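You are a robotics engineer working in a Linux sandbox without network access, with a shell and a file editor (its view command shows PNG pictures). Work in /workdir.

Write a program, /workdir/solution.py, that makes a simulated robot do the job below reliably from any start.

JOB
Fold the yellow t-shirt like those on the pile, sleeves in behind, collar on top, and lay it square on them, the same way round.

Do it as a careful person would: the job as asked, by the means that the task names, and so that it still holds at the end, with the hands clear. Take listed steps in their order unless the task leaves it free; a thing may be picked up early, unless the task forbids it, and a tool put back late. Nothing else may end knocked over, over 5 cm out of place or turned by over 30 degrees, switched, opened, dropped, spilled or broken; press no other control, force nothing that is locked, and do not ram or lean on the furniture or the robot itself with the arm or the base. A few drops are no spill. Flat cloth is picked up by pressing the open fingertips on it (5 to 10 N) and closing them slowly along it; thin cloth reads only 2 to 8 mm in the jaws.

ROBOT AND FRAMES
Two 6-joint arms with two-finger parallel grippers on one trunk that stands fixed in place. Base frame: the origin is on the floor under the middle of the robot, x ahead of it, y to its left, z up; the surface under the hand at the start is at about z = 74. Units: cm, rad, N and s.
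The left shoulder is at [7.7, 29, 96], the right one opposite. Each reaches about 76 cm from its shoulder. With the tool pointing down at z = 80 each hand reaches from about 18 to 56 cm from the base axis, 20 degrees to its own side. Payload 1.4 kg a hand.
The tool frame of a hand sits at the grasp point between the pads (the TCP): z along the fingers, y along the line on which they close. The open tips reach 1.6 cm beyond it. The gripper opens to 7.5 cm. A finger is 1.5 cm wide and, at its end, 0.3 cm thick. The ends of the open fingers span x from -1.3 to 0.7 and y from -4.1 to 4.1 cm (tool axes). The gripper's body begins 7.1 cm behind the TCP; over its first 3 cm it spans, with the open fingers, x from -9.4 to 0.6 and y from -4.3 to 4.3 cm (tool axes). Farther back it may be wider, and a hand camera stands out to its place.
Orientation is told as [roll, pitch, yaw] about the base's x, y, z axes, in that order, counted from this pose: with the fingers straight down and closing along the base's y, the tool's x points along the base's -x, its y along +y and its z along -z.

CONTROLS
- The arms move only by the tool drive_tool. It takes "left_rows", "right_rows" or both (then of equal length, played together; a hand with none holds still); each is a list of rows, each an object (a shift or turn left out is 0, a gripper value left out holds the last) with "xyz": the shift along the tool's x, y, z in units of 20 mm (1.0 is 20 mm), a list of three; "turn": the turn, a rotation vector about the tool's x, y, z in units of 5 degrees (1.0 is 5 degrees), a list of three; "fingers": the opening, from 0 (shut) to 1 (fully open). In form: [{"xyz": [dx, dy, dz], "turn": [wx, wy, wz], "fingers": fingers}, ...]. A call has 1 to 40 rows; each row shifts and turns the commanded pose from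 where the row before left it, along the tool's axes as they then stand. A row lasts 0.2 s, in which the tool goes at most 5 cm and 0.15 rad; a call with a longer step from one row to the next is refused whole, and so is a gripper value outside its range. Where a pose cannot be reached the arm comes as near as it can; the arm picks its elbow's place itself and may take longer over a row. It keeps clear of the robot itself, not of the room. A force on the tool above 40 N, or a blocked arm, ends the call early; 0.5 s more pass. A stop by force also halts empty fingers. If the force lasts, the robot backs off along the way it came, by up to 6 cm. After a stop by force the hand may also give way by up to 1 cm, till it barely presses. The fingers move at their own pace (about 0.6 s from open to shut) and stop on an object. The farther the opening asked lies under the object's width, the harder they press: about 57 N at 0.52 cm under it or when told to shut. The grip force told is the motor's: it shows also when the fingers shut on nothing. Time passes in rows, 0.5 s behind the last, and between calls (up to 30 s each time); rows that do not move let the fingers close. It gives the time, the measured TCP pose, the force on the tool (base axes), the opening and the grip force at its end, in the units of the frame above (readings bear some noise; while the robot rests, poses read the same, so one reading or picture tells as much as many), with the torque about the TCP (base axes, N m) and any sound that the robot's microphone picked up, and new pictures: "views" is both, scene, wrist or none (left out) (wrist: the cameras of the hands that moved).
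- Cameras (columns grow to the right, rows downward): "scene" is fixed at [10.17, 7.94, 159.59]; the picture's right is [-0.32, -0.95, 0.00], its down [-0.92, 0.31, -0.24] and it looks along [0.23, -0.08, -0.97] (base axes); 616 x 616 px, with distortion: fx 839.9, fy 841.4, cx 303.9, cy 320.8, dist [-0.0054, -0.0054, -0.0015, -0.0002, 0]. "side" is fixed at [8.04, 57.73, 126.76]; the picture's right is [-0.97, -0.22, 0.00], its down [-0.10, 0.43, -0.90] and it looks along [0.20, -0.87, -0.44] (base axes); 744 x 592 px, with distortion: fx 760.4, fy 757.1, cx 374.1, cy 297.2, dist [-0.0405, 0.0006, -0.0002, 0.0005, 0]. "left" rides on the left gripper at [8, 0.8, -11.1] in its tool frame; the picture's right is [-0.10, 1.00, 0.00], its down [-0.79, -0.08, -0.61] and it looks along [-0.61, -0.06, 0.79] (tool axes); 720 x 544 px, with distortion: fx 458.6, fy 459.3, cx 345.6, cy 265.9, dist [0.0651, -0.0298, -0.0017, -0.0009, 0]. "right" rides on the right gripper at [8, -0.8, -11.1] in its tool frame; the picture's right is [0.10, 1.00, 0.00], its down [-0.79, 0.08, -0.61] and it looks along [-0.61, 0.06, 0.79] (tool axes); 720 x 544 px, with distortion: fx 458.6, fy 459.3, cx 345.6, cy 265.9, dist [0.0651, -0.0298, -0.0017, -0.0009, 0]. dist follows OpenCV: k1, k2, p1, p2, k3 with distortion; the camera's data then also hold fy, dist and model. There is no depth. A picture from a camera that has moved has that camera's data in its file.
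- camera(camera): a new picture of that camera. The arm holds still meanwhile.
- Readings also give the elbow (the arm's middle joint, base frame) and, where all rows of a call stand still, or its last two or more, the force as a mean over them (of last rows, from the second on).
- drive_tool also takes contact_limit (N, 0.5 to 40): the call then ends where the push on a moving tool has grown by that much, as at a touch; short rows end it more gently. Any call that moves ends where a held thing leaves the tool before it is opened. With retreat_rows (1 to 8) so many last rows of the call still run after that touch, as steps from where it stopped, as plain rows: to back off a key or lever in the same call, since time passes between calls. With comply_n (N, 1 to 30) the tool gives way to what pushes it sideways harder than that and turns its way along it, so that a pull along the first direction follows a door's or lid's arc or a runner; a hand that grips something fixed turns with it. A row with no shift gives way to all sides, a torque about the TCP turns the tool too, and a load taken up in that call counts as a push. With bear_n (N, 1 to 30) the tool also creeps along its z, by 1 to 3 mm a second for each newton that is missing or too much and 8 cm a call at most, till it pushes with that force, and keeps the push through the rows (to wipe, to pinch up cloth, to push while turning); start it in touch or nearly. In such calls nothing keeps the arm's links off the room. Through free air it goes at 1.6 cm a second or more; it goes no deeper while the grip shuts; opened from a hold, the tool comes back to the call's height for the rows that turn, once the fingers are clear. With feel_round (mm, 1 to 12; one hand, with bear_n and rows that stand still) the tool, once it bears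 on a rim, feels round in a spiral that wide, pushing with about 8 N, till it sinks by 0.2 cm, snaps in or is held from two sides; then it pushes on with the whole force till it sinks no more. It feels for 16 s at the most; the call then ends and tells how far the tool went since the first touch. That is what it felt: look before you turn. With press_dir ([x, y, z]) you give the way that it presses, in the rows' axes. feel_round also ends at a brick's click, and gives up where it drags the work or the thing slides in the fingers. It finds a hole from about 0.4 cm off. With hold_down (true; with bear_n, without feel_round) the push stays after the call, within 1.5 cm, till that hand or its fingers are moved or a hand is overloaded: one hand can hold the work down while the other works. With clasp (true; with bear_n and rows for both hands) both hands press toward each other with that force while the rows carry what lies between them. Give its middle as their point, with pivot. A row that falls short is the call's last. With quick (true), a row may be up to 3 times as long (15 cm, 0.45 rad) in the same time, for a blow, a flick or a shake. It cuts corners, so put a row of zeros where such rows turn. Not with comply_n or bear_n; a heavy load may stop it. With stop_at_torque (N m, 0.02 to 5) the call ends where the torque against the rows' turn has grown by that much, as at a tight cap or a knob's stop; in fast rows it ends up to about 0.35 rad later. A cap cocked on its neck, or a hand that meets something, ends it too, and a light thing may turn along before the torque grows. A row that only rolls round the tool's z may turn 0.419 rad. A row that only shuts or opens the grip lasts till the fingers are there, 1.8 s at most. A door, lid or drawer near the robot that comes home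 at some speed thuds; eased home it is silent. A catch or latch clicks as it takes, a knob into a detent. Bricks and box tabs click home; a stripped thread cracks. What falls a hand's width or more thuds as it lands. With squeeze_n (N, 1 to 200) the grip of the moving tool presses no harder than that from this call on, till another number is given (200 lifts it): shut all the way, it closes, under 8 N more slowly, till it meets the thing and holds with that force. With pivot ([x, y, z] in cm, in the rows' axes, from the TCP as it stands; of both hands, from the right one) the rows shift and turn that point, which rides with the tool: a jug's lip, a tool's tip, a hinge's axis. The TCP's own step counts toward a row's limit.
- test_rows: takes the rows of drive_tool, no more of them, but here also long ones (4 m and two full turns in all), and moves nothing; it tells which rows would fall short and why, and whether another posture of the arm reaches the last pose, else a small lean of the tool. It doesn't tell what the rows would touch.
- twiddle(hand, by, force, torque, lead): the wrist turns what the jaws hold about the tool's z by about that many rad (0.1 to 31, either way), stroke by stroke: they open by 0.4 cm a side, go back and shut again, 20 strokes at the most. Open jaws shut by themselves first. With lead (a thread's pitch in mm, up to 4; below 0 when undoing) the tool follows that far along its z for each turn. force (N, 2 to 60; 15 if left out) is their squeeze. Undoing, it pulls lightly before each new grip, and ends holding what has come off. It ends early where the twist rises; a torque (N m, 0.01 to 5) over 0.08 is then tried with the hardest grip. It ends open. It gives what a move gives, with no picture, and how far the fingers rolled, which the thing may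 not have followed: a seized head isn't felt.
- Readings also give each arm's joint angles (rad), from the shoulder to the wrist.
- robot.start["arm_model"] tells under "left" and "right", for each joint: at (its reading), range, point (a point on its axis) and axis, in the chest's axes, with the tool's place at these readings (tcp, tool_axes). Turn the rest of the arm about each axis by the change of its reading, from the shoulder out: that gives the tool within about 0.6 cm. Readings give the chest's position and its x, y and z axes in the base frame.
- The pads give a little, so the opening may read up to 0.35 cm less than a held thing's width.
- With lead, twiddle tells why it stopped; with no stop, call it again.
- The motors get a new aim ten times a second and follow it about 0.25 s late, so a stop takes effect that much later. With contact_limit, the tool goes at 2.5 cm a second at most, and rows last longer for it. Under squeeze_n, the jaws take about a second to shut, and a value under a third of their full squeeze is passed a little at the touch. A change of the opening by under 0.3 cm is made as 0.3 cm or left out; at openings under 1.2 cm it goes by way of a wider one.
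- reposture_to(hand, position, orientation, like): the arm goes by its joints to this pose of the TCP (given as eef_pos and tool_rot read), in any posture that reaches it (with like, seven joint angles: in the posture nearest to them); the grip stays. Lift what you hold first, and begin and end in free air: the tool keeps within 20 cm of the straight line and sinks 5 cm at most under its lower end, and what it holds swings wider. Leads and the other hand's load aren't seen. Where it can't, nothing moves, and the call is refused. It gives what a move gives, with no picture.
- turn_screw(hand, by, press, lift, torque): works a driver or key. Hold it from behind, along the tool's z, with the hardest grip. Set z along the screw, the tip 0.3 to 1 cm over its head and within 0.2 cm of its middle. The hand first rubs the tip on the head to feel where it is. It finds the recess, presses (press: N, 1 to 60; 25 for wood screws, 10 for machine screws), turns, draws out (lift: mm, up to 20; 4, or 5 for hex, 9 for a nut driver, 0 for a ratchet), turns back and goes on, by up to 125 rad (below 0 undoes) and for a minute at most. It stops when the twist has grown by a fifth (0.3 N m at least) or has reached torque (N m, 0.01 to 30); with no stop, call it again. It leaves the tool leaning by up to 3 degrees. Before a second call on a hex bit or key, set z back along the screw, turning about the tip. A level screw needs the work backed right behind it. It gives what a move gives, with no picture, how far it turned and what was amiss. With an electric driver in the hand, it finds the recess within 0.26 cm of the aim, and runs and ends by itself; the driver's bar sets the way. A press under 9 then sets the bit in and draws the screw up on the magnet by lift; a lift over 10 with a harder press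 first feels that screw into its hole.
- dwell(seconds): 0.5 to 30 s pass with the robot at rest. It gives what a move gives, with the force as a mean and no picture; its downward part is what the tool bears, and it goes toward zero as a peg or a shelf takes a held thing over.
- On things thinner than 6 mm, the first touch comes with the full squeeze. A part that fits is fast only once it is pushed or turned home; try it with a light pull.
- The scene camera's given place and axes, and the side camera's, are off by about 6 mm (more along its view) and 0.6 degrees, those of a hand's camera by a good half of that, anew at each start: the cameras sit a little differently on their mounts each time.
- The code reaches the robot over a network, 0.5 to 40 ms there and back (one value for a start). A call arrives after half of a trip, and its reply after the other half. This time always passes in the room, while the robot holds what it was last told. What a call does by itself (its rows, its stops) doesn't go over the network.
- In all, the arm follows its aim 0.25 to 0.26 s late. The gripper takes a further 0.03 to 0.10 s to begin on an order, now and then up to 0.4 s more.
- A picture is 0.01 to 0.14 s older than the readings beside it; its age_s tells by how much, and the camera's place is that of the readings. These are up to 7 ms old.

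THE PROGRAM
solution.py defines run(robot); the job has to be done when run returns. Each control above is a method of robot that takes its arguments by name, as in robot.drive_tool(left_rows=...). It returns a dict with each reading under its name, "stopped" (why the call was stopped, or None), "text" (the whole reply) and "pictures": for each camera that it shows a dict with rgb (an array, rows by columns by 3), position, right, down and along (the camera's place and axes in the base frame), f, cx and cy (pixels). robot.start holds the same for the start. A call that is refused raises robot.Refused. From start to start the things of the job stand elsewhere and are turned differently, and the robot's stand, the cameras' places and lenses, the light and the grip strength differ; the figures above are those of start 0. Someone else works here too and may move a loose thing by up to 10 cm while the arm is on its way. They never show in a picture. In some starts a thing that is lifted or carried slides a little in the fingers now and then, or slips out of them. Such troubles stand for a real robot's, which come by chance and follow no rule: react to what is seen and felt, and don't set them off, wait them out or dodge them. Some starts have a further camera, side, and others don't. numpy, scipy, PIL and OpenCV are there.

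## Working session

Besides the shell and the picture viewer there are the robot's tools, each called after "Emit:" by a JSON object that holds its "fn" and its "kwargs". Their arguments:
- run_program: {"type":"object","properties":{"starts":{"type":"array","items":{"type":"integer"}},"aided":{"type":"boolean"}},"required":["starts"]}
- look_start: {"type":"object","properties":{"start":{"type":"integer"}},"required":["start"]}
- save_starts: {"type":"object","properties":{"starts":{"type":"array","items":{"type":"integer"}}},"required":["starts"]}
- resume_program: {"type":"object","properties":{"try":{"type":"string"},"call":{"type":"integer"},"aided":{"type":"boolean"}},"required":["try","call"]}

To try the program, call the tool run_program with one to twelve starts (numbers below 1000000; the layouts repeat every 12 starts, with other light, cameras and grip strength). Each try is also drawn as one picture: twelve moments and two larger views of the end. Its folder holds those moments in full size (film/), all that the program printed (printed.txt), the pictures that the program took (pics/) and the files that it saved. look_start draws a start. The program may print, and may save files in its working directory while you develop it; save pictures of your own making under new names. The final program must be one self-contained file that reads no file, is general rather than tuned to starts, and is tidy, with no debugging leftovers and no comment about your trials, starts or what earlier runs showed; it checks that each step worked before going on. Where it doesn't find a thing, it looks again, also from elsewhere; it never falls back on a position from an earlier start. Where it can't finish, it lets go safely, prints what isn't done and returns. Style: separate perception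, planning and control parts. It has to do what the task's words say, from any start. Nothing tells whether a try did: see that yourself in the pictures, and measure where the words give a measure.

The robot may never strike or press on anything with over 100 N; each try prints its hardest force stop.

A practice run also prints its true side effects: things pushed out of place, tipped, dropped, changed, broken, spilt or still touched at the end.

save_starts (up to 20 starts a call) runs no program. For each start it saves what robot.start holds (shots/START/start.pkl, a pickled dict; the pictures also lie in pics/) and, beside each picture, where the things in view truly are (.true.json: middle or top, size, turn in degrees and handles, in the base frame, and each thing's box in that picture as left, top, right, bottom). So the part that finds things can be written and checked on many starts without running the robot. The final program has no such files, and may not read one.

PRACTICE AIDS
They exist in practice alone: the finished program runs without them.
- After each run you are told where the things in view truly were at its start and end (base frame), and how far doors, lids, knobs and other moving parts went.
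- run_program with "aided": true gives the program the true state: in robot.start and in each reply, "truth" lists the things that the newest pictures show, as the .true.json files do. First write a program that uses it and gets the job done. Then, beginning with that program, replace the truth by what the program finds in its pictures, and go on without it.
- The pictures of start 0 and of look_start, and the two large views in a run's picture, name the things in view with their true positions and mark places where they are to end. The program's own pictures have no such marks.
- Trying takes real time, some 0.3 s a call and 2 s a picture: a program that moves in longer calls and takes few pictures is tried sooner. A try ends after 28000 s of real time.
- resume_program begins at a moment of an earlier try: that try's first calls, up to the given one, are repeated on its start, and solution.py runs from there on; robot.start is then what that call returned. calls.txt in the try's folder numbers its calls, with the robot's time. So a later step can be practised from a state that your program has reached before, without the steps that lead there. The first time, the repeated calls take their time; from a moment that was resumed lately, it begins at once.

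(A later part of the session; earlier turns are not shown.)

View /workdir/v/a.jpg

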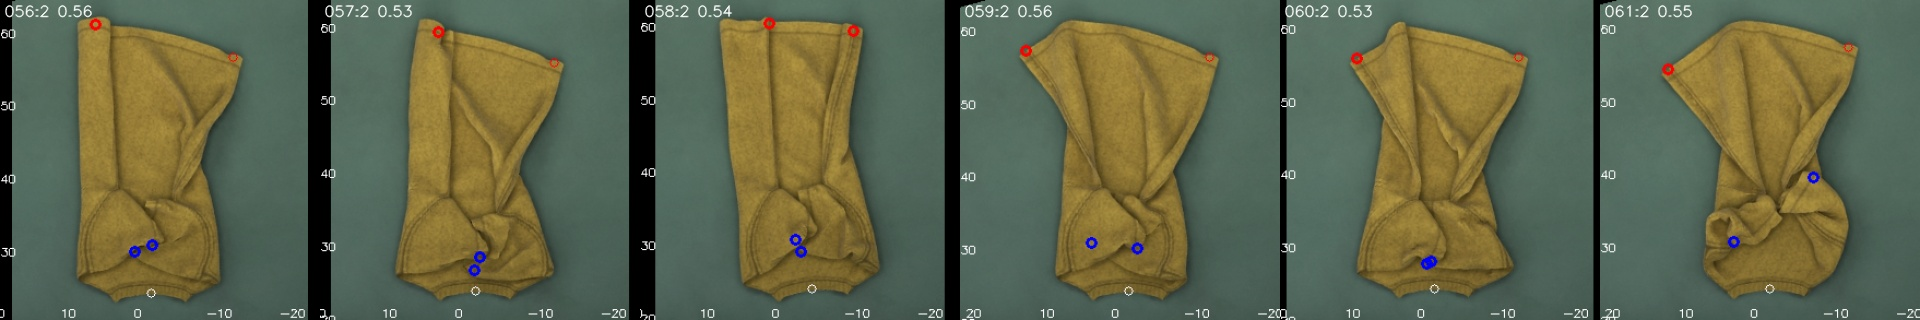

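```bash
cd /workdir && ls && wc -l src/* && cat src/a_geometry.py src/b_cameras.py
```

```text
dev
exp
pics
runs
shots
solution.py
src
src_old
start0
tools
v
  260 src/a_geometry.py
  182 src/b_cameras.py
  133 src/c1_scene.py
  122 src/c2_shirt.py
   69 src/c3_pile.py
  225 src/d_motion.py
  305 src/e_tasks.py
  121 src/f_control.py
  234 src/g_skills.py
  202 src/h_job.py
 1853 total
import math
from contextlib import suppress
from dataclasses import dataclass, replace

import cv2
import numpy as np
from scipy import ndimage, optimize
from scipy.spatial import cKDTree
from scipy.spatial.distance import cdist
from scipy.spatial.transform import Rotation

cv2.setNumThreads(1)

# ======================================================================================
# Geometry (base frame, cm and rad)
# ======================================================================================

HANDS = ("left", "right")
OTHER = {"left": "right", "right": "left"}
SIDE = {"left": 1.0, "right": -1.0}
UP = np.array([0.0, 0.0, 1.0])
FINGERS_DOWN = np.diag([-1.0, 1.0, -1.0])
TIP = 1.6          # the fingertips reach this far beyond the TCP
JAW = 7.5          # widest opening
TABLE_Z = 74.0
TRAVEL = 13.0      # at this height the fingertips pass over all that lies on the table
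NEAREST = 23.5     # low hands have to stay this far ahead of the robot


class Trouble(Exception):
    """A step did not work; the caller looks again and tries anew."""


class Missed(Trouble):
    """A pinch took no hold; the shirt lies as it lay."""


def unit(v):
    v = np.asarray(v, float)
    return v / np.maximum(np.linalg.norm(v, axis=-1, keepdims=True), 1e-9)


def length(v):
    return np.linalg.norm(v, axis=-1)


def wrap(angle):
    return (angle + np.pi) % (2 * np.pi) - np.pi


def heading(v):
    v = np.asarray(v)
    return np.arctan2(v[..., 1], v[..., 0])


def direction(angle):
    return np.stack([np.cos(angle), np.sin(angle)], -1)


def left_of(v):
    v = np.asarray(v)
    return np.stack([-v[..., 1], v[..., 0]], -1)


def above(xy, height):
    """Points at a height over the table."""
    xy = np.asarray(xy, float)[..., :2]
    return np.concatenate([xy, np.broadcast_to(TABLE_Z + np.asarray(height), xy.shape[:-1])[..., None]], -1)


def box_distance(beyond):
    """The distance from a box, of points that lie so far beyond its faces along each axis."""
    return length(np.maximum(beyond, 0)) + np.minimum(beyond.max(-1), 0)


def rotation(vector):
    vector = np.asarray(vector, float)
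    return Rotation.from_rotvec(vector.reshape(-1, 3)).as_matrix().reshape(vector.shape + (3,))


def rotation_vector(matrix):
    return Rotation.from_matrix(matrix).as_rotvec()


def tool_axes(yaw, lean):
    """Fingers down, turned by yaw, then leaned so that they point toward the level vector lean."""
    yaw, lean = np.asarray(yaw, float), np.asarray(lean, float)
    tilt = np.stack([lean[..., 1], -lean[..., 0], np.zeros(lean.shape[:-1])], -1)
    return rotation(tilt) @ rotation(yaw[..., None] * UP) @ FINGERS_DOWN


def yaw_and_lean(axes):
    """The inverse of tool_axes."""
    fingers = axes[:, 2]
    lean = unit(fingers[:2]) * math.acos(np.clip(-fingers[2], -1, 1))
    upright = rotation([-lean[1], lean[0], 0.0]) @ axes
    return math.atan2(-upright[1, 0], -upright[0, 0]), lean


@dataclass
class Frame:
    """An origin and a heading on the table (or stacks of them): points lie so far ahead, so far to the left."""
    origin: np.ndarray
    turn: float

    @property
    def axis(self):
        return direction(self.turn)

    def to_table(self, points):
        points = np.asarray(points, float)
        return self.origin + points[..., :1] * self.axis + points[..., 1:2] * left_of(self.axis)

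    def to_local(self, points):
        return (np.asarray(points)[..., :2] - self.origin) @ np.array([self.axis, left_of(self.axis)]).T

    def toward(self, other, part):
        return Frame(self.origin + part * (other.origin - self.origin), self.turn + part * wrap(other.turn - self.turn))


class ArmModel:
    """Closed-form kinematics of one arm, and its shape as a set of balls. All methods take stacks of poses."""

    HINGES = 2, 1, 1, 1, 0, 2        # each joint turns about this axis of its link
    # link (1 upper arm, 2 forearm, 3 wrist, 6 tool), centre in that link's axes, radius
    BALLS = np.array([
        [1, 0.0, 0.0, 17.0, 4.0], [2, 0.0, 0.0, 0.0, 5.1], [2, -4.0, 0.2, 8.1, 4.2], [2, 0.2, 0.8, 15.6, 3.8],
        [3, 3.5, 0.0, -1.0, 3.5], [3, -10.5, 0.0, 8.4, 2.8], [3, -10.5, 0.2, 13.5, 2.0], [3, -11.0, -1.0, 2.5, 2.2],
        [3, -5.0, 0.0, 7.5, 2.0], [3, 0.2, 0.9, 7.5, 1.5],
        [6, -3.5, 0.0, -11.5, 3.5], [6, -1.5, 3.0, -8.6, 2.0], [6, -1.5, -3.0, -8.6, 2.0],
        [6, -8.5, 4.0, -7.8, 2.0], [6, -8.5, -3.5, -7.8, 2.0], [6, 8.2, 0.0, -13.0, 1.7], [6, 3.0, 0.0, -14.0, 1.5],
        [6, -3.0, 3.5, -3.8, 1.8], [6, -3.0, -3.5, -3.8, 1.8], [6, 0.0, 3.0, 0.0, 1.2], [6, 0.0, -3.0, 0.0, 1.2]])
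    RADII = BALLS[:, 4]
    BODY = slice(1, 17)      # from the elbow on, without the fingers
    HAND = slice(4, None)
    FINGERS = slice(17, None)

    def __init__(self, start, hand):
        model = start["arm_model"][hand]
        chest = np.array(start["chest position"])
        point, axis, at = np.array(model["point"]) + chest, np.array(model["axis"]), model["at"]
        forearm = point[4] - point[3]
        wrist = point[5] + axis[5] * ((point[6] - point[5]) @ axis[5])
        crank = at[1] + at[3] - math.atan2(length(forearm[:2]), forearm[2])
        limits = np.delete(np.array(model["range"]), 2, 0).T - [0, 0, crank, -crank, np.pi / 2, 0]
        self.range = np.sort(limits * [-SIDE[hand], 1, 1, 1, -SIDE[hand], -SIDE[hand]], 0)
        self.base = np.r_[point[0, :2], point[1, 2]]
        self.links = np.zeros((6, 3))        # from each joint to the next, and on to the TCP
        self.links[0, 0] = length(point[1, :2] - point[0, :2])
        self.links[1:4, 2] = length(point[3] - point[1]), length(forearm), length(wrist - point[4])
        self.links[5] = np.array(model["tool_axes"]) @ (np.array(model["tcp"]) + chest - wrist)
        self.errors = np.zeros(6)            # true joint angles less those read
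        self.offset = np.zeros(3)            # true place less that which these angles give

    def bearing(self, point):
        return heading(np.asarray(point)[..., :2] - self.base[:2])

    def distance(self, point):
        return length(np.asarray(point)[..., :2] - self.base[:2])

    def solve(self, tip, axes):
        """Joint angles for fingertips at tip, and the reach to spare in cm."""
        upper, fore, neck = self.links[1:4, 2]
        fingers = axes[..., 2]
        wrist = tip - TIP * fingers - axes @ self.links[5]
        bearing = self.bearing(wrist)
        out = np.stack([np.cos(bearing), np.sin(bearing), 0 * bearing], -1)
        pitch = np.arctan2((fingers * out).sum(-1), fingers[..., 2]) % (2 * np.pi)
        radius = self.distance(wrist) - self.links[0, 0] - neck * np.sin(pitch)
        rise = wrist[..., 2] - self.base[2] - neck * np.cos(pitch)
        span = np.hypot(radius, rise)
        bend = np.arccos(np.clip((span ** 2 - upper ** 2 - fore ** 2) / (2 * upper * fore), -1, 1))
        shoulder = np.arctan2(radius, rise) - np.arctan2(fore * np.sin(bend), upper + fore * np.cos(bend))
        hinge = np.cos(pitch)[..., None] * out - np.sin(pitch)[..., None] * UP
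        roll = np.arctan2((axes[..., 0] * np.cross(fingers, hinge)).sum(-1), (axes[..., 0] * hinge).sum(-1))
        swing = np.arcsin(np.clip((fingers * np.cross(out, UP)).sum(-1), -1, 1))
        return np.stack([bearing, shoulder, bend, pitch - shoulder - bend, swing, roll], -1), upper + fore - span

    def frames(self, joints):
        """Origin and axes of each link, and last of the tool."""
        origin, axes, frames = self.base, np.broadcast_to(np.eye(3), joints.shape[:-1] + (3, 3)), []
        for hinge, link, angle in zip(self.HINGES, self.links, np.moveaxis(joints, -1, 0)):
            i, j, sin, cos = (hinge + 1) % 3, (hinge + 2) % 3, np.sin(angle)[..., None], np.cos(angle)[..., None]
            axes = axes.copy()
            axes[..., i], axes[..., j] = cos * axes[..., i] + sin * axes[..., j], cos * axes[..., j] - sin * axes[..., i]
            frames.append((origin, axes))
            origin = origin + axes @ link
        return frames + [(origin, axes)]

    def balls(self, joints):
        return np.concatenate([origin[..., None, :] + self.BALLS[self.BALLS[:, 0] == i, 1:4] @ np.swapaxes(axes, -1, -2)
                               for i, (origin, axes) in enumerate(self.frames(joints))], -2)

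    def joint_room(self, joints):
        return np.minimum(joints - self.range[0], self.range[1] - joints).min(-1)

    def twists(self, tip, axes):
        """For each joint, the tool's turn and the tip's shift as that joint turns by one rad (one pose)."""
        frames = self.frames(self.solve(tip, axes)[0])
        return np.array([np.r_[link[:, hinge], np.cross(link[:, hinge], tip - origin)]
                         for hinge, (origin, link) in zip(self.HINGES, frames)])


class Grid:
    """Square cells on the table; the first index runs along x, the second along y."""

    def __init__(self, low, high, step):
        self.low, self.step = np.asarray(low, float)[:2], step
        self.shape = tuple(np.round((np.asarray(high)[:2] - self.low) / step).astype(int))

    @classmethod
    def around(cls, centre, radius, step):
        return cls(np.asarray(centre)[:2] - radius, np.asarray(centre)[:2] + radius, step)

    def points(self):
        return self.place(np.moveaxis(np.indices(self.shape), 0, -1))

    def place(self, cells):
        return self.low + self.step * np.asarray(cells)

    def cells(self, points):
        return (np.asarray(points)[..., :2] - self.low) / self.step

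    def read(self, layer, points):
        cells = np.clip(np.round(self.cells(points)).astype(int), 0, np.array(self.shape) - 1)
        return layer[cells[..., 0], cells[..., 1]]

    def sample(self, layer, points):
        """Like read, but between the cells too."""
        cells = self.cells(points)
        values = ndimage.map_coordinates(layer, cells.reshape(-1, 2).T, order=1, mode="nearest", output=float)
        return values.reshape(cells.shape[:-1])

    def fill(self, polygon):
        corners = np.round(self.cells(polygon)[:, ::-1] * 16).astype(np.int32)
        return cv2.fillPoly(np.zeros(self.shape, np.uint8), [corners], 1, shift=4) > 0

    def hull(self, points):
        return self.fill(cv2.convexHull(points.astype(np.float32))[:, 0])

    def outline(self, mask):
        """The outer edge of the mask's largest part, counter-clockwise."""
        contours = cv2.findContours(mask.astype(np.uint8), cv2.RETR_EXTERNAL, cv2.CHAIN_APPROX_NONE)[0]
        return self.place(max(contours, key=cv2.contourArea)[:, 0, ::-1])

    def depth(self, mask):
        """Distance from the mask's edge: positive inside, negative outside."""
        inside, outside = (cv2.distanceTransform(part.astype(np.uint8), cv2.DIST_L2, 5) for part in (mask, ~mask))
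        return (np.clip(inside - 0.5, 0, 1e4) - np.clip(outside - 0.5, 0, 1e4)) * self.step

    def grow(self, mask, by):
        return self.depth(mask) > -by

    def area(self, mask):
        return mask.sum() * self.step ** 2


def largest_part(mask):
    labels, count = ndimage.label(mask)
    return labels == 1 + np.bincount(labels.ravel())[1:].argmax() if count else mask


# ======================================================================================
# Perception: cameras and their calibration
# ======================================================================================

NOTHING, UNKNOWN, TABLE, YELLOW, RED, BLUE = range(6)


def colour_classes(rgb):
    """Sorts pixels by two log ratios: one that a colour cast leaves alone, one taken against the table's."""
    red, green, blue = cv2.split(np.log(cv2.GaussianBlur(rgb.astype(np.float32), (0, 0), 1.0) + 4))
    greenish, warmth = green - red + 0.8 * (green - blue), red - blue
    table = (greenish > 0.2) & (warmth < 0.35)
    warmth -= np.median(warmth[table]) if table.mean() > 0.02 else -0.1
    classes = np.full(greenish.shape, UNKNOWN, np.uint8)
    classes[greenish > 0.17] = TABLE
    classes[(greenish > 0.12) & (warmth > 0.55)] = YELLOW
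    classes[greenish < -0.3] = RED
    classes[(greenish < 0.17) & (warmth < -0.2)] = BLUE
    return classes


class View:
    """A picture and its camera; hand_pose is the pose as read of the hand that bears the camera."""

    def __init__(self, name, picture, hand_pose=None):
        self.name, self.hand_pose = name, hand_pose
        self.rgb = np.asarray(picture["rgb"])
        self.focus = np.array([picture["f"], picture.get("fy", picture["f"])])
        self.centre = np.array([picture["cx"], picture["cy"]])
        self.distortion = np.array(picture.get("dist", np.zeros(5)), float)
        self.given = np.array(picture["position"], float), np.array([picture[key] for key in ("right", "down", "along")])
        self.position, self.axes = self.given
        self.classes = colour_classes(self.rgb)

    def correct(self, twist):
        self.position, self.axes = self.given[0] + twist[3:], self.given[1] @ rotation(twist[:3]).T

    def project(self, points):
        local = (points - self.position) @ self.axes.T
        x, y = np.moveaxis(local[..., :2] / np.maximum(local[..., 2:], 1e-3), -1, 0)
        k1, k2, p1, p2, k3 = self.distortion
        r2 = np.minimum(x * x + y * y, 1.5)
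        gain = 1 + r2 * (k1 + r2 * (k2 + r2 * k3))
        bent = np.stack([x * gain + 2 * p1 * x * y + p2 * (r2 + 2 * x * x),
                         y * gain + 2 * p2 * x * y + p1 * (r2 + 2 * y * y)], -1)
        return np.where((r2 < 1.5)[..., None], bent * self.focus + self.centre, -1e3)

    def from_above(self, grid, height):
        """Colour classes and log brightness as they lie on a level plane at that height."""
        pixels = self.project(above(grid.points(), height)).astype(np.float32)
        shrink = grid.step * self.focus[0] * abs(self.axes[2, 2]) / (self.position[2] - TABLE_Z - height)
        shade = cv2.GaussianBlur(self.rgb.mean(-1, dtype=np.float32), (0, 0), max(0.6, 0.5 * shrink))
        return (cv2.remap(self.classes, pixels, None, cv2.INTER_NEAREST, borderValue=NOTHING),
                cv2.remap(np.log(shade + 10), pixels, None, cv2.INTER_LINEAR, borderMode=cv2.BORDER_REPLICATE))


def fine_pattern(shade, cells):
    """Creases, seams and weave, without the light's slow changes."""
    return np.tanh(8 * (shade - cv2.GaussianBlur(shade, (0, 0), cells)))


class Calibration:
    """Finds the joints' offsets and the cameras' true places from features that several views share."""

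    # An arm's errors: six joint offsets, a shift of the whole arm, and its camera's turn and shift.
    HAND_SPREAD = np.array([0.008, 0.006, 0.012, 0.05, 0.025, 0.045] + [0.25] * 3 + [0.006] * 3 + [0.22] * 3)
    FIXED_SPREAD = np.array([0.007] * 3 + [0.4] * 3)
    PLAY = np.array([0.001, 0.001, 0.001, 0.003, 0.003, 0.004])     # of each joint, anew in each view

    def __init__(self, arms):
        self.arms = arms
        self.errors = {"left": np.zeros(15), "right": np.zeros(15), "scene": np.zeros(6)}
        # In the middle of its range an arm's fingertips are about right, whatever its joints' offsets.
        self.middle = {hand: arm.twists(np.array([40.0, 24 * SIDE[hand], 90.0]), FINGERS_DOWN) * [0, 0, 0, 1, 1, 1]
                       for hand, arm in arms.items()}

    def adopt(self, errors):
        self.errors = errors
        for hand, arm in self.arms.items():
            arm.errors = errors[hand][:6]
            arm.offset = errors[hand][6:9] - arm.errors @ self.middle[hand][:, 3:]

    def twists(self, hand, tip, axes):
        return np.vstack([self.arms[hand].twists(tip, axes) - self.middle[hand], np.eye(6)[3:]])

    def error_at(self, hand, tip, axes):
        twist = self.errors[hand][:9] @ self.twists(hand, tip, axes)
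        return twist[3:], rotation(twist[:3])

    def true_pose(self, hand, tip, axes):
        """The pose that a hand has where it reads so."""
        shift, turn = self.error_at(hand, tip, axes)
        return tip + shift, turn @ axes

    def read_pose(self, hand, tip, axes):
        """What a hand reads where it has that pose."""
        read = tip, axes
        for _ in range(3):
            shift, turn = self.error_at(hand, *read)
            read = tip - shift, turn.T @ axes
        return read

    def effects(self, view):
        """The camera's turn and shift for each error."""
        if view.hand_pose is None:
            return np.eye(6)
        tip, axes = view.hand_pose
        joints = self.twists(view.name, tip, axes)
        joints[:, 3:] += np.cross(joints[:, :3], view.given[0] - tip)
        return np.vstack([joints, np.kron(np.eye(2), axes.T)])

    def apply(self, view):
        view.correct(self.errors[view.name] @ self.effects(view))
        return view

    @staticmethod
    def features(view, centre):
        grid, height = Grid.around(centre, 16, 0.07), 2.0
        classes, shade = view.from_above(grid, height)
        picture = (127 + 127 * fine_pattern(shade, 12)).astype(np.uint8)
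        usable = grid.grow(classes == YELLOW, 0.4) & ~grid.grow(grid.grow(classes <= UNKNOWN, -0.2), 0.5)
        found, looks = cv2.SIFT_create(700, contrastThreshold=0.02).detectAndCompute(picture, usable.astype(np.uint8))
        if len(found) < 20:
            return None
        rays = unit(above(grid.place([point.pt[::-1] for point in found]), height) - view.position)
        return rays @ view.axes.T, looks, np.radians([point.angle for point in found])

    @staticmethod
    def shared(first, second):
        """Rays (in each camera's axes) to the features that two views have in common."""
        pairs = cv2.BFMatcher().knnMatch(first[1], second[1], k=2)
        pairs = np.array([(best.queryIdx, best.trainIdx) for best, other in pairs
                          if best.distance < 0.8 * other.distance], int).reshape(-1, 2)
        pairs = pairs[np.abs(wrap(first[2][pairs[:, 0]] - second[2][pairs[:, 1]])) < 0.5]
        if len(pairs) < 12:
            return None
        rays = first[0][pairs[:, 0]], second[0][pairs[:, 1]]
        fits = cv2.findEssentialMat(*(ray[:, :2] / ray[:, 2:] for ray in rays), np.eye(3), cv2.RANSAC, 0.999, 0.0025)[1]
        if fits is None or fits.sum() < 12:
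            return None
        keep = np.flatnonzero(fits)
        keep = keep[::math.ceil(len(keep) / 40)]
        return rays[0][keep], rays[1][keep]

    def fit(self, views, centre):
        """Adjusts to views of the shirt lying about centre; returns the names of the views that took part."""
        features = [self.features(view, centre) for view in views]
        links = [(i, j, self.shared(features[i], features[j])) for i in range(len(views)) for j in range(i)
                 if features[i] and features[j]]
        links = [link for link in links if link[2]]
        if not links:
            return []
        owners = [np.concatenate([np.full(len(link[2][0]), link[k]) for link in links]) for k in (0, 1)]
        rays = [np.concatenate([link[2][k] @ views[link[k]].given[1] for link in links]) for k in (0, 1)]
        first = {"left": 0, "right": 15, "scene": 30}
        spread = np.r_[self.HAND_SPREAD, self.HAND_SPREAD, self.FIXED_SPREAD, np.tile(self.PLAY, len(views))]
        effects = np.zeros((len(views), len(spread), 6))
        for i, view in enumerate(views):
            own = self.effects(view)
            effects[i, first[view.name]:first[view.name] + len(own)] = own
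            if view.hand_pose is not None:
                effects[i, 36 + 6 * i:42 + 6 * i] = own[:6] + self.middle[view.name]
        places = np.array([view.given[0] for view in views])

        def misfit(scaled, width):
            twists = (scaled * spread) @ effects
            turns, moved = rotation(twists[:, :3]), places + twists[:, 3:]
            a, b = (np.einsum("nij,nj->ni", turns[owners[k]], rays[k]) for k in (0, 1))
            base = moved[owners[1]] - moved[owners[0]]
            normals = np.cross(base, a), np.cross(base, b)
            miss = 500 * (normals[0] * b).sum(-1) / np.hypot(length(normals[0]), length(normals[1]))
            return np.r_[np.sign(miss) * width * np.sqrt(np.log1p((miss / width) ** 2)), scaled]

        scaled = np.zeros(len(spread))
        for width in (20.0, 3.0, 0.8):
            scaled = optimize.least_squares(misfit, scaled, args=(width,), max_nfev=8).x
        self.adopt({name: (scaled * spread)[first[name]:first[name] + len(self.errors[name])] for name in first})
        for view, twist in zip(views, (scaled * spread) @ effects):
            view.correct(twist)
        return [views[i].name for i in np.unique(owners)]
```

```bash
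cd /workdir && cat src/c1_scene.py src/c2_shirt.py
```

```text
# ======================================================================================
# Perception: the table and what lies on it
# ======================================================================================

class Room:
    """Where the table is bare, and how high the arms have to keep over each place."""

    GRID = Grid((-10, -90), (110, 90), 1.0)
    THINGS, WALL = 9.0, 70.0

    def __init__(self):
        self.seen = np.zeros((2,) + self.GRID.shape, bool)      # as bare table, as shirt
        self.pile = None
        self.margin = self.heights = None

    def add(self, view):
        classes = view.from_above(self.GRID, 0.0)[0]
        steep = unit(view.position - above(self.GRID.points(), 0.0))[..., 2] > 0.4
        self.seen |= [ndimage.binary_opening(classes == kind) & steep for kind in (TABLE, YELLOW)]

    def update(self):
        points = self.GRID.points()
        free = largest_part(self.seen.any(0))
        table = self.GRID.hull(points[free & self.seen[0]])
        free = ndimage.binary_closing(free, iterations=2) & table
        home = length(np.abs(points) - [6, 30]) < 32
        things = self.GRID.grow(table, -2.0) & ~free
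        heights = np.where(self.GRID.hull(points[table | home]), self.THINGS * things, self.WALL)
        if self.pile is not None:
            heights[self.GRID.fill(self.pile.corners(2.5))] = self.pile.height + 1.0
            free &= ~self.GRID.fill(self.pile.corners(1.0))
        self.heights = TABLE_Z + ndimage.maximum_filter(heights, 5)
        self.margin = self.GRID.depth(free)

    def height(self, points):
        return self.GRID.read(self.heights, points)

    def clearance(self, points):
        """How far inside the bare table points lie."""
        return self.GRID.read(self.margin, points)

    def off_pile(self, points):
        """The distance of points from the pile; negative within it."""
        if self.pile is None:
            return np.full(points.shape[:-1], np.inf)
        beside = np.abs(self.pile.to_local(points)) - self.pile.size / 2
        return box_distance(np.concatenate([beside, points[..., 2:] - TABLE_Z - self.pile.height - 1.0], -1))


class TopView:
    """A shirt as seen from straight above, pieced together from views."""

    def __init__(self, grid, height, colour=YELLOW):
        self.grid, self.height, self.colour = grid, height, colour
        self.classes = np.zeros(grid.shape, np.uint8)
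        self.pattern = np.zeros(grid.shape, np.float32)
        self.colours = np.zeros(grid.shape + (3,), np.uint8)  # DEV

    def add(self, view):
        """Fills in what is not yet known."""
        classes, shade = view.from_above(self.grid, self.height)
        hidden = self.grid.grow(self.grid.grow(classes <= UNKNOWN, -0.45), 0.9)
        cloth = (classes == self.colour).astype(np.float32)
        cells = 0.8 / self.grid.step
        level = cv2.GaussianBlur(shade * cloth, (0, 0), cells) / (cv2.GaussianBlur(cloth, (0, 0), cells) + 1e-4)
        new = ~self.known & ~hidden
        self.classes[new] = classes[new]
        self.pattern[new] = (np.tanh(8 * (shade - level)) * cloth)[new]
        self.colours[new] = cv2.remap(view.rgb, view.project(above(self.grid.points(), self.height)).astype(np.float32), None, cv2.INTER_LINEAR)[new]  # DEV
        return self

    @property
    def known(self):
        return self.classes != NOTHING

    def shirt_mask(self):
        """The shirt with its print."""
        cloth, blue = largest_part(ndimage.binary_opening(self.classes == self.colour, iterations=2)), self.classes == BLUE
        if cloth.any():
            printed = ndimage.binary_propagation(self.grid.grow(cloth, 0.3) & blue, mask=blue)
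            cloth |= printed & self.grid.hull(self.grid.outline(cloth))
        return ndimage.binary_fill_holes(self.grid.grow(self.grid.grow(cloth, 0.3), -0.3) | cloth)

    def blind_spots(self):
        """Places where the shirt runs on out of sight, the widest gap first."""
        cloth = self.shirt_mask()
        labels, count = ndimage.label(self.grid.grow(cloth, 0.8) & ~cloth & ~self.known)
        parts = sorted((np.argwhere(labels == label + 1) for label in range(count)), key=len, reverse=True)
        return [self.grid.place(part[length(part - part.mean(0)).argmin()])
                for part in parts if len(part) * self.grid.step ** 2 > 1.0]

    def finish(self):
        """Measures the shirt, once all views are in."""
        self.cloth = self.shirt_mask()
        if self.grid.area(self.cloth) < 60:
            raise Trouble("the shirt is not in sight")
        self.area, self.depth = self.grid.area(self.cloth), self.grid.depth(self.cloth)
        self.outline = self.grid.outline(self.cloth)
        self.edge = resample(self.outline, 130)
        self.points = self.grid.place(np.argwhere(self.cloth))
        self.centre = self.points.mean(0)
        printed = np.argwhere((self.depth > 0.4) & (self.classes == BLUE))
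        self.print_at = self.grid.place(printed.mean(0)) if len(printed) * self.grid.step ** 2 > 3 else None
        return self

    def marks(self):
        """Layers by which views are matched: the cloth's edge and the pattern on it."""
        cloth, known = (self.classes == self.colour).astype(np.float32), self.known.astype(np.float32)
        cells = 0.8 / self.grid.step
        edge = cloth - cv2.GaussianBlur(cloth, (0, 0), cells) / (cv2.GaussianBlur(known, (0, 0), cells) + 1e-4)
        return np.dstack([edge * known, 0.3 * self.pattern])

    def offset(self, view, centre, radius, reach):
        """The shift that lays the view on this one about centre, and how well they then agree (0 to 1)."""
        step = self.grid.step
        rim, half = int(reach / step), int(radius / step)
        first = np.round(self.grid.cells(centre)).astype(int) - half
        other = TopView(Grid(self.grid.place(first), self.grid.place(first + 2 * half), step), self.height, self.colour).add(view)
        pad = half + rim
        window = tuple(slice(low + pad - rim, low + pad + 2 * half + rim) for low in first)
        layers = np.pad(np.dstack([self.marks(), self.known]), ((pad, pad), (pad, pad), (0, 0)))[window]
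        marks, known, other_marks = layers[..., :2], layers[..., 2], other.marks()

        def slide(wide, narrow):
            return cv2.matchTemplate(np.ascontiguousarray(wide, np.float32), narrow.astype(np.float32), cv2.TM_CCORR)

        energy = slide((marks ** 2).sum(-1), other.known) + slide(known, (other_marks ** 2).sum(-1))
        agreement = 2 * slide(marks, other_marks) / (energy + 0.3 / step ** 2)
        shifts = (np.moveaxis(np.indices(agreement.shape), 0, -1) - rim) * step
        best = np.unravel_index((agreement - 0.1 * (length(shifts) / reach) ** 2).argmax(), agreement.shape)
        return shifts[best], float(agreement[best])


# ======================================================================================
# Perception: how the shirt lies
# ======================================================================================

def resample(polygon, count):
    closed = np.vstack([polygon, polygon[:1]])
    along = np.r_[0, np.cumsum(length(np.diff(closed, axis=0)))]
    steps = np.linspace(0, along[-1], count, endpoint=False)
    return np.stack([np.interp(steps, along, coordinate) for coordinate in closed.T], -1)


class Shirt:
    """The flat t-shirt, from its middle: so far toward the collar, so far to the side."""

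    HEM, ARMPIT, CUFF, SHOULDER, COLLAR = np.array([(-19, 14.1), (2, 14.1), (7.5, 22.4), (14.4, 12.9), (18.7, 5.1)])
    HALF = np.array([HEM, ARMPIT, (0.6, 17.5), CUFF, SHOULDER, (17.6, 6.0), COLLAR, (17.7, 2.0)])
    OUTLINE = np.vstack([HALF, HALF[::-1] * [1, -1]])
    CHEST = np.array([8.0, 0.0])       # where the print is
    GRID = Grid.around((0, 0), 65, 0.25)
    DEPTH = GRID.depth(GRID.fill(OUTLINE))
    EDGE = resample(OUTLINE, 110)

    @staticmethod
    def near_sleeve(points):
        return (points[:, 0] > -5) & (np.abs(points[:, 1]) > 10)


@dataclass
class Layout(Frame):
    """The shirt's pose on the table, and its folds in their order.

    A fold is a line in the shirt's frame: the heading of its normal, and its distance from the shirt's middle."""
    folds: np.ndarray
    misfit: float = 0.0

    @staticmethod
    def beyond(fold, points):
        return points @ direction(fold[0]) - fold[1]

    def place(self, points):
        """Where points of the shirt lie on the table."""
        for fold in self.folds:
            points = points - 2 * np.maximum(self.beyond(fold, points), 0)[..., None] * direction(fold[0])
        return self.to_table(points)

    def depth(self, points):
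        """How far inside the folded shirt's outline points on the table lie."""
        def inside(local, folds):
            if not len(folds):
                return Shirt.GRID.sample(Shirt.DEPTH, local)
            beyond = self.beyond(folds[-1], local)
            mirrored = local - 2 * beyond[..., None] * direction(folds[-1][0])
            return np.minimum(np.maximum(inside(local, folds[:-1]), inside(mirrored, folds[:-1])), -beyond)
        return inside(self.to_local(points), self.folds)

    def exposed(self, point):
        """Whether that point of the shirt is clear of the parts that a fold brings over or under it."""
        depths = [Shirt.GRID.sample(Shirt.DEPTH, point - 2 * self.beyond(fold, point) * direction(fold[0]))
                  for fold in self.folds if abs(self.beyond(fold, point)) > 4]
        return all(depth < -1 for depth in depths)

    def face(self, top):
        """1 where the part before the folds lies face up, -1 where it lies face down."""
        turned_over = sum(self.beyond(fold, Shirt.CHEST) > 0 for fold in self.folds)
        return (1 if top.print_at is not None else -1) * (-1) ** turned_over

    def fitted(self, top, sleeves=True):
        """The nearest layout that matches the outline in a top view; the sleeves may be left out of account."""
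        def layout(values):
            return Layout(values[:2], values[2], values[3:].reshape(-1, 2))

        def misses(values):
            trial = layout(values)
            return np.r_[trial.depth(seen), np.minimum(top.grid.sample(top.depth, trial.place(own)), 0)]

        seen, own = top.edge, Shirt.EDGE
        if not sleeves:
            seen, own = seen[~Shirt.near_sleeve(self.to_local(seen))], own[~Shirt.near_sleeve(own)]
        first = np.r_[self.origin, self.turn, np.ravel(self.folds)]
        scale = np.r_[1, 1, 0.05, np.tile([0.05, 1], len(self.folds))]
        result = optimize.least_squares(misses, first, x_scale=scale, loss="soft_l1", f_scale=0.7, max_nfev=25)
        found = layout(result.x)
        found.misfit = math.sqrt(2 * result.cost / len(seen))
        return found


class Recogniser:
    """Explains the shirt's outline as that of a shirt that lies flat or is folded over once."""

    PATCH = Grid((-33, -33), (33, 33), 1.0)
    TURNS = np.radians(np.arange(0, 360, 10))

    def __init__(self):
        self.folds = [np.zeros((0, 2))] + [np.array([[angle, offset]]) for offset in (1.5, 5, 8.5, 12, 15.5)
                                           for angle in np.radians(np.arange(0, 360, 15))]
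        points, self.centres, shapes = self.PATCH.points().reshape(-1, 2), [], []
        for folds in self.folds:
            layout = Layout(np.zeros(2), 0.0, folds)
            self.centres.append(points[layout.depth(points) > 0].mean(0))
            shapes.append(layout.depth(points + self.centres[-1]) > 0)
        self.shapes = np.array(shapes, np.float32)

    def layout(self, top):
        points = self.PATCH.points().reshape(-1, 2)
        frames = [np.array([direction(turn), left_of(direction(turn))]) for turn in self.TURNS]
        seen = np.array([top.grid.read(top.cloth, top.centre + points @ frame) for frame in frames], np.float32)
        common = seen @ self.shapes.T
        overlap = common / (seen.sum(1)[:, None] + self.shapes.sum(1) - common)
        picks = [np.unravel_index(index, overlap.shape) for index in (-overlap).argsort(None)[:14]]
        picks.append((overlap[:, 0].argmax(), 0))
        layouts = [Layout(top.centre - self.centres[j] @ frames[i], self.TURNS[i], self.folds[j]).fitted(top)
                   for i, j in picks]
        return min(layouts, key=lambda layout: layout.misfit + 0.1 * len(layout.folds) + self.stray_print(layout, top))

    @staticmethod
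    def stray_print(layout, top):
        """A penalty where the print shows far from the chest."""
        if top.print_at is None:
            return 0.0
        return 0.1 * max(0.0, length(layout.place(Shirt.CHEST) - top.print_at) - 5)
```

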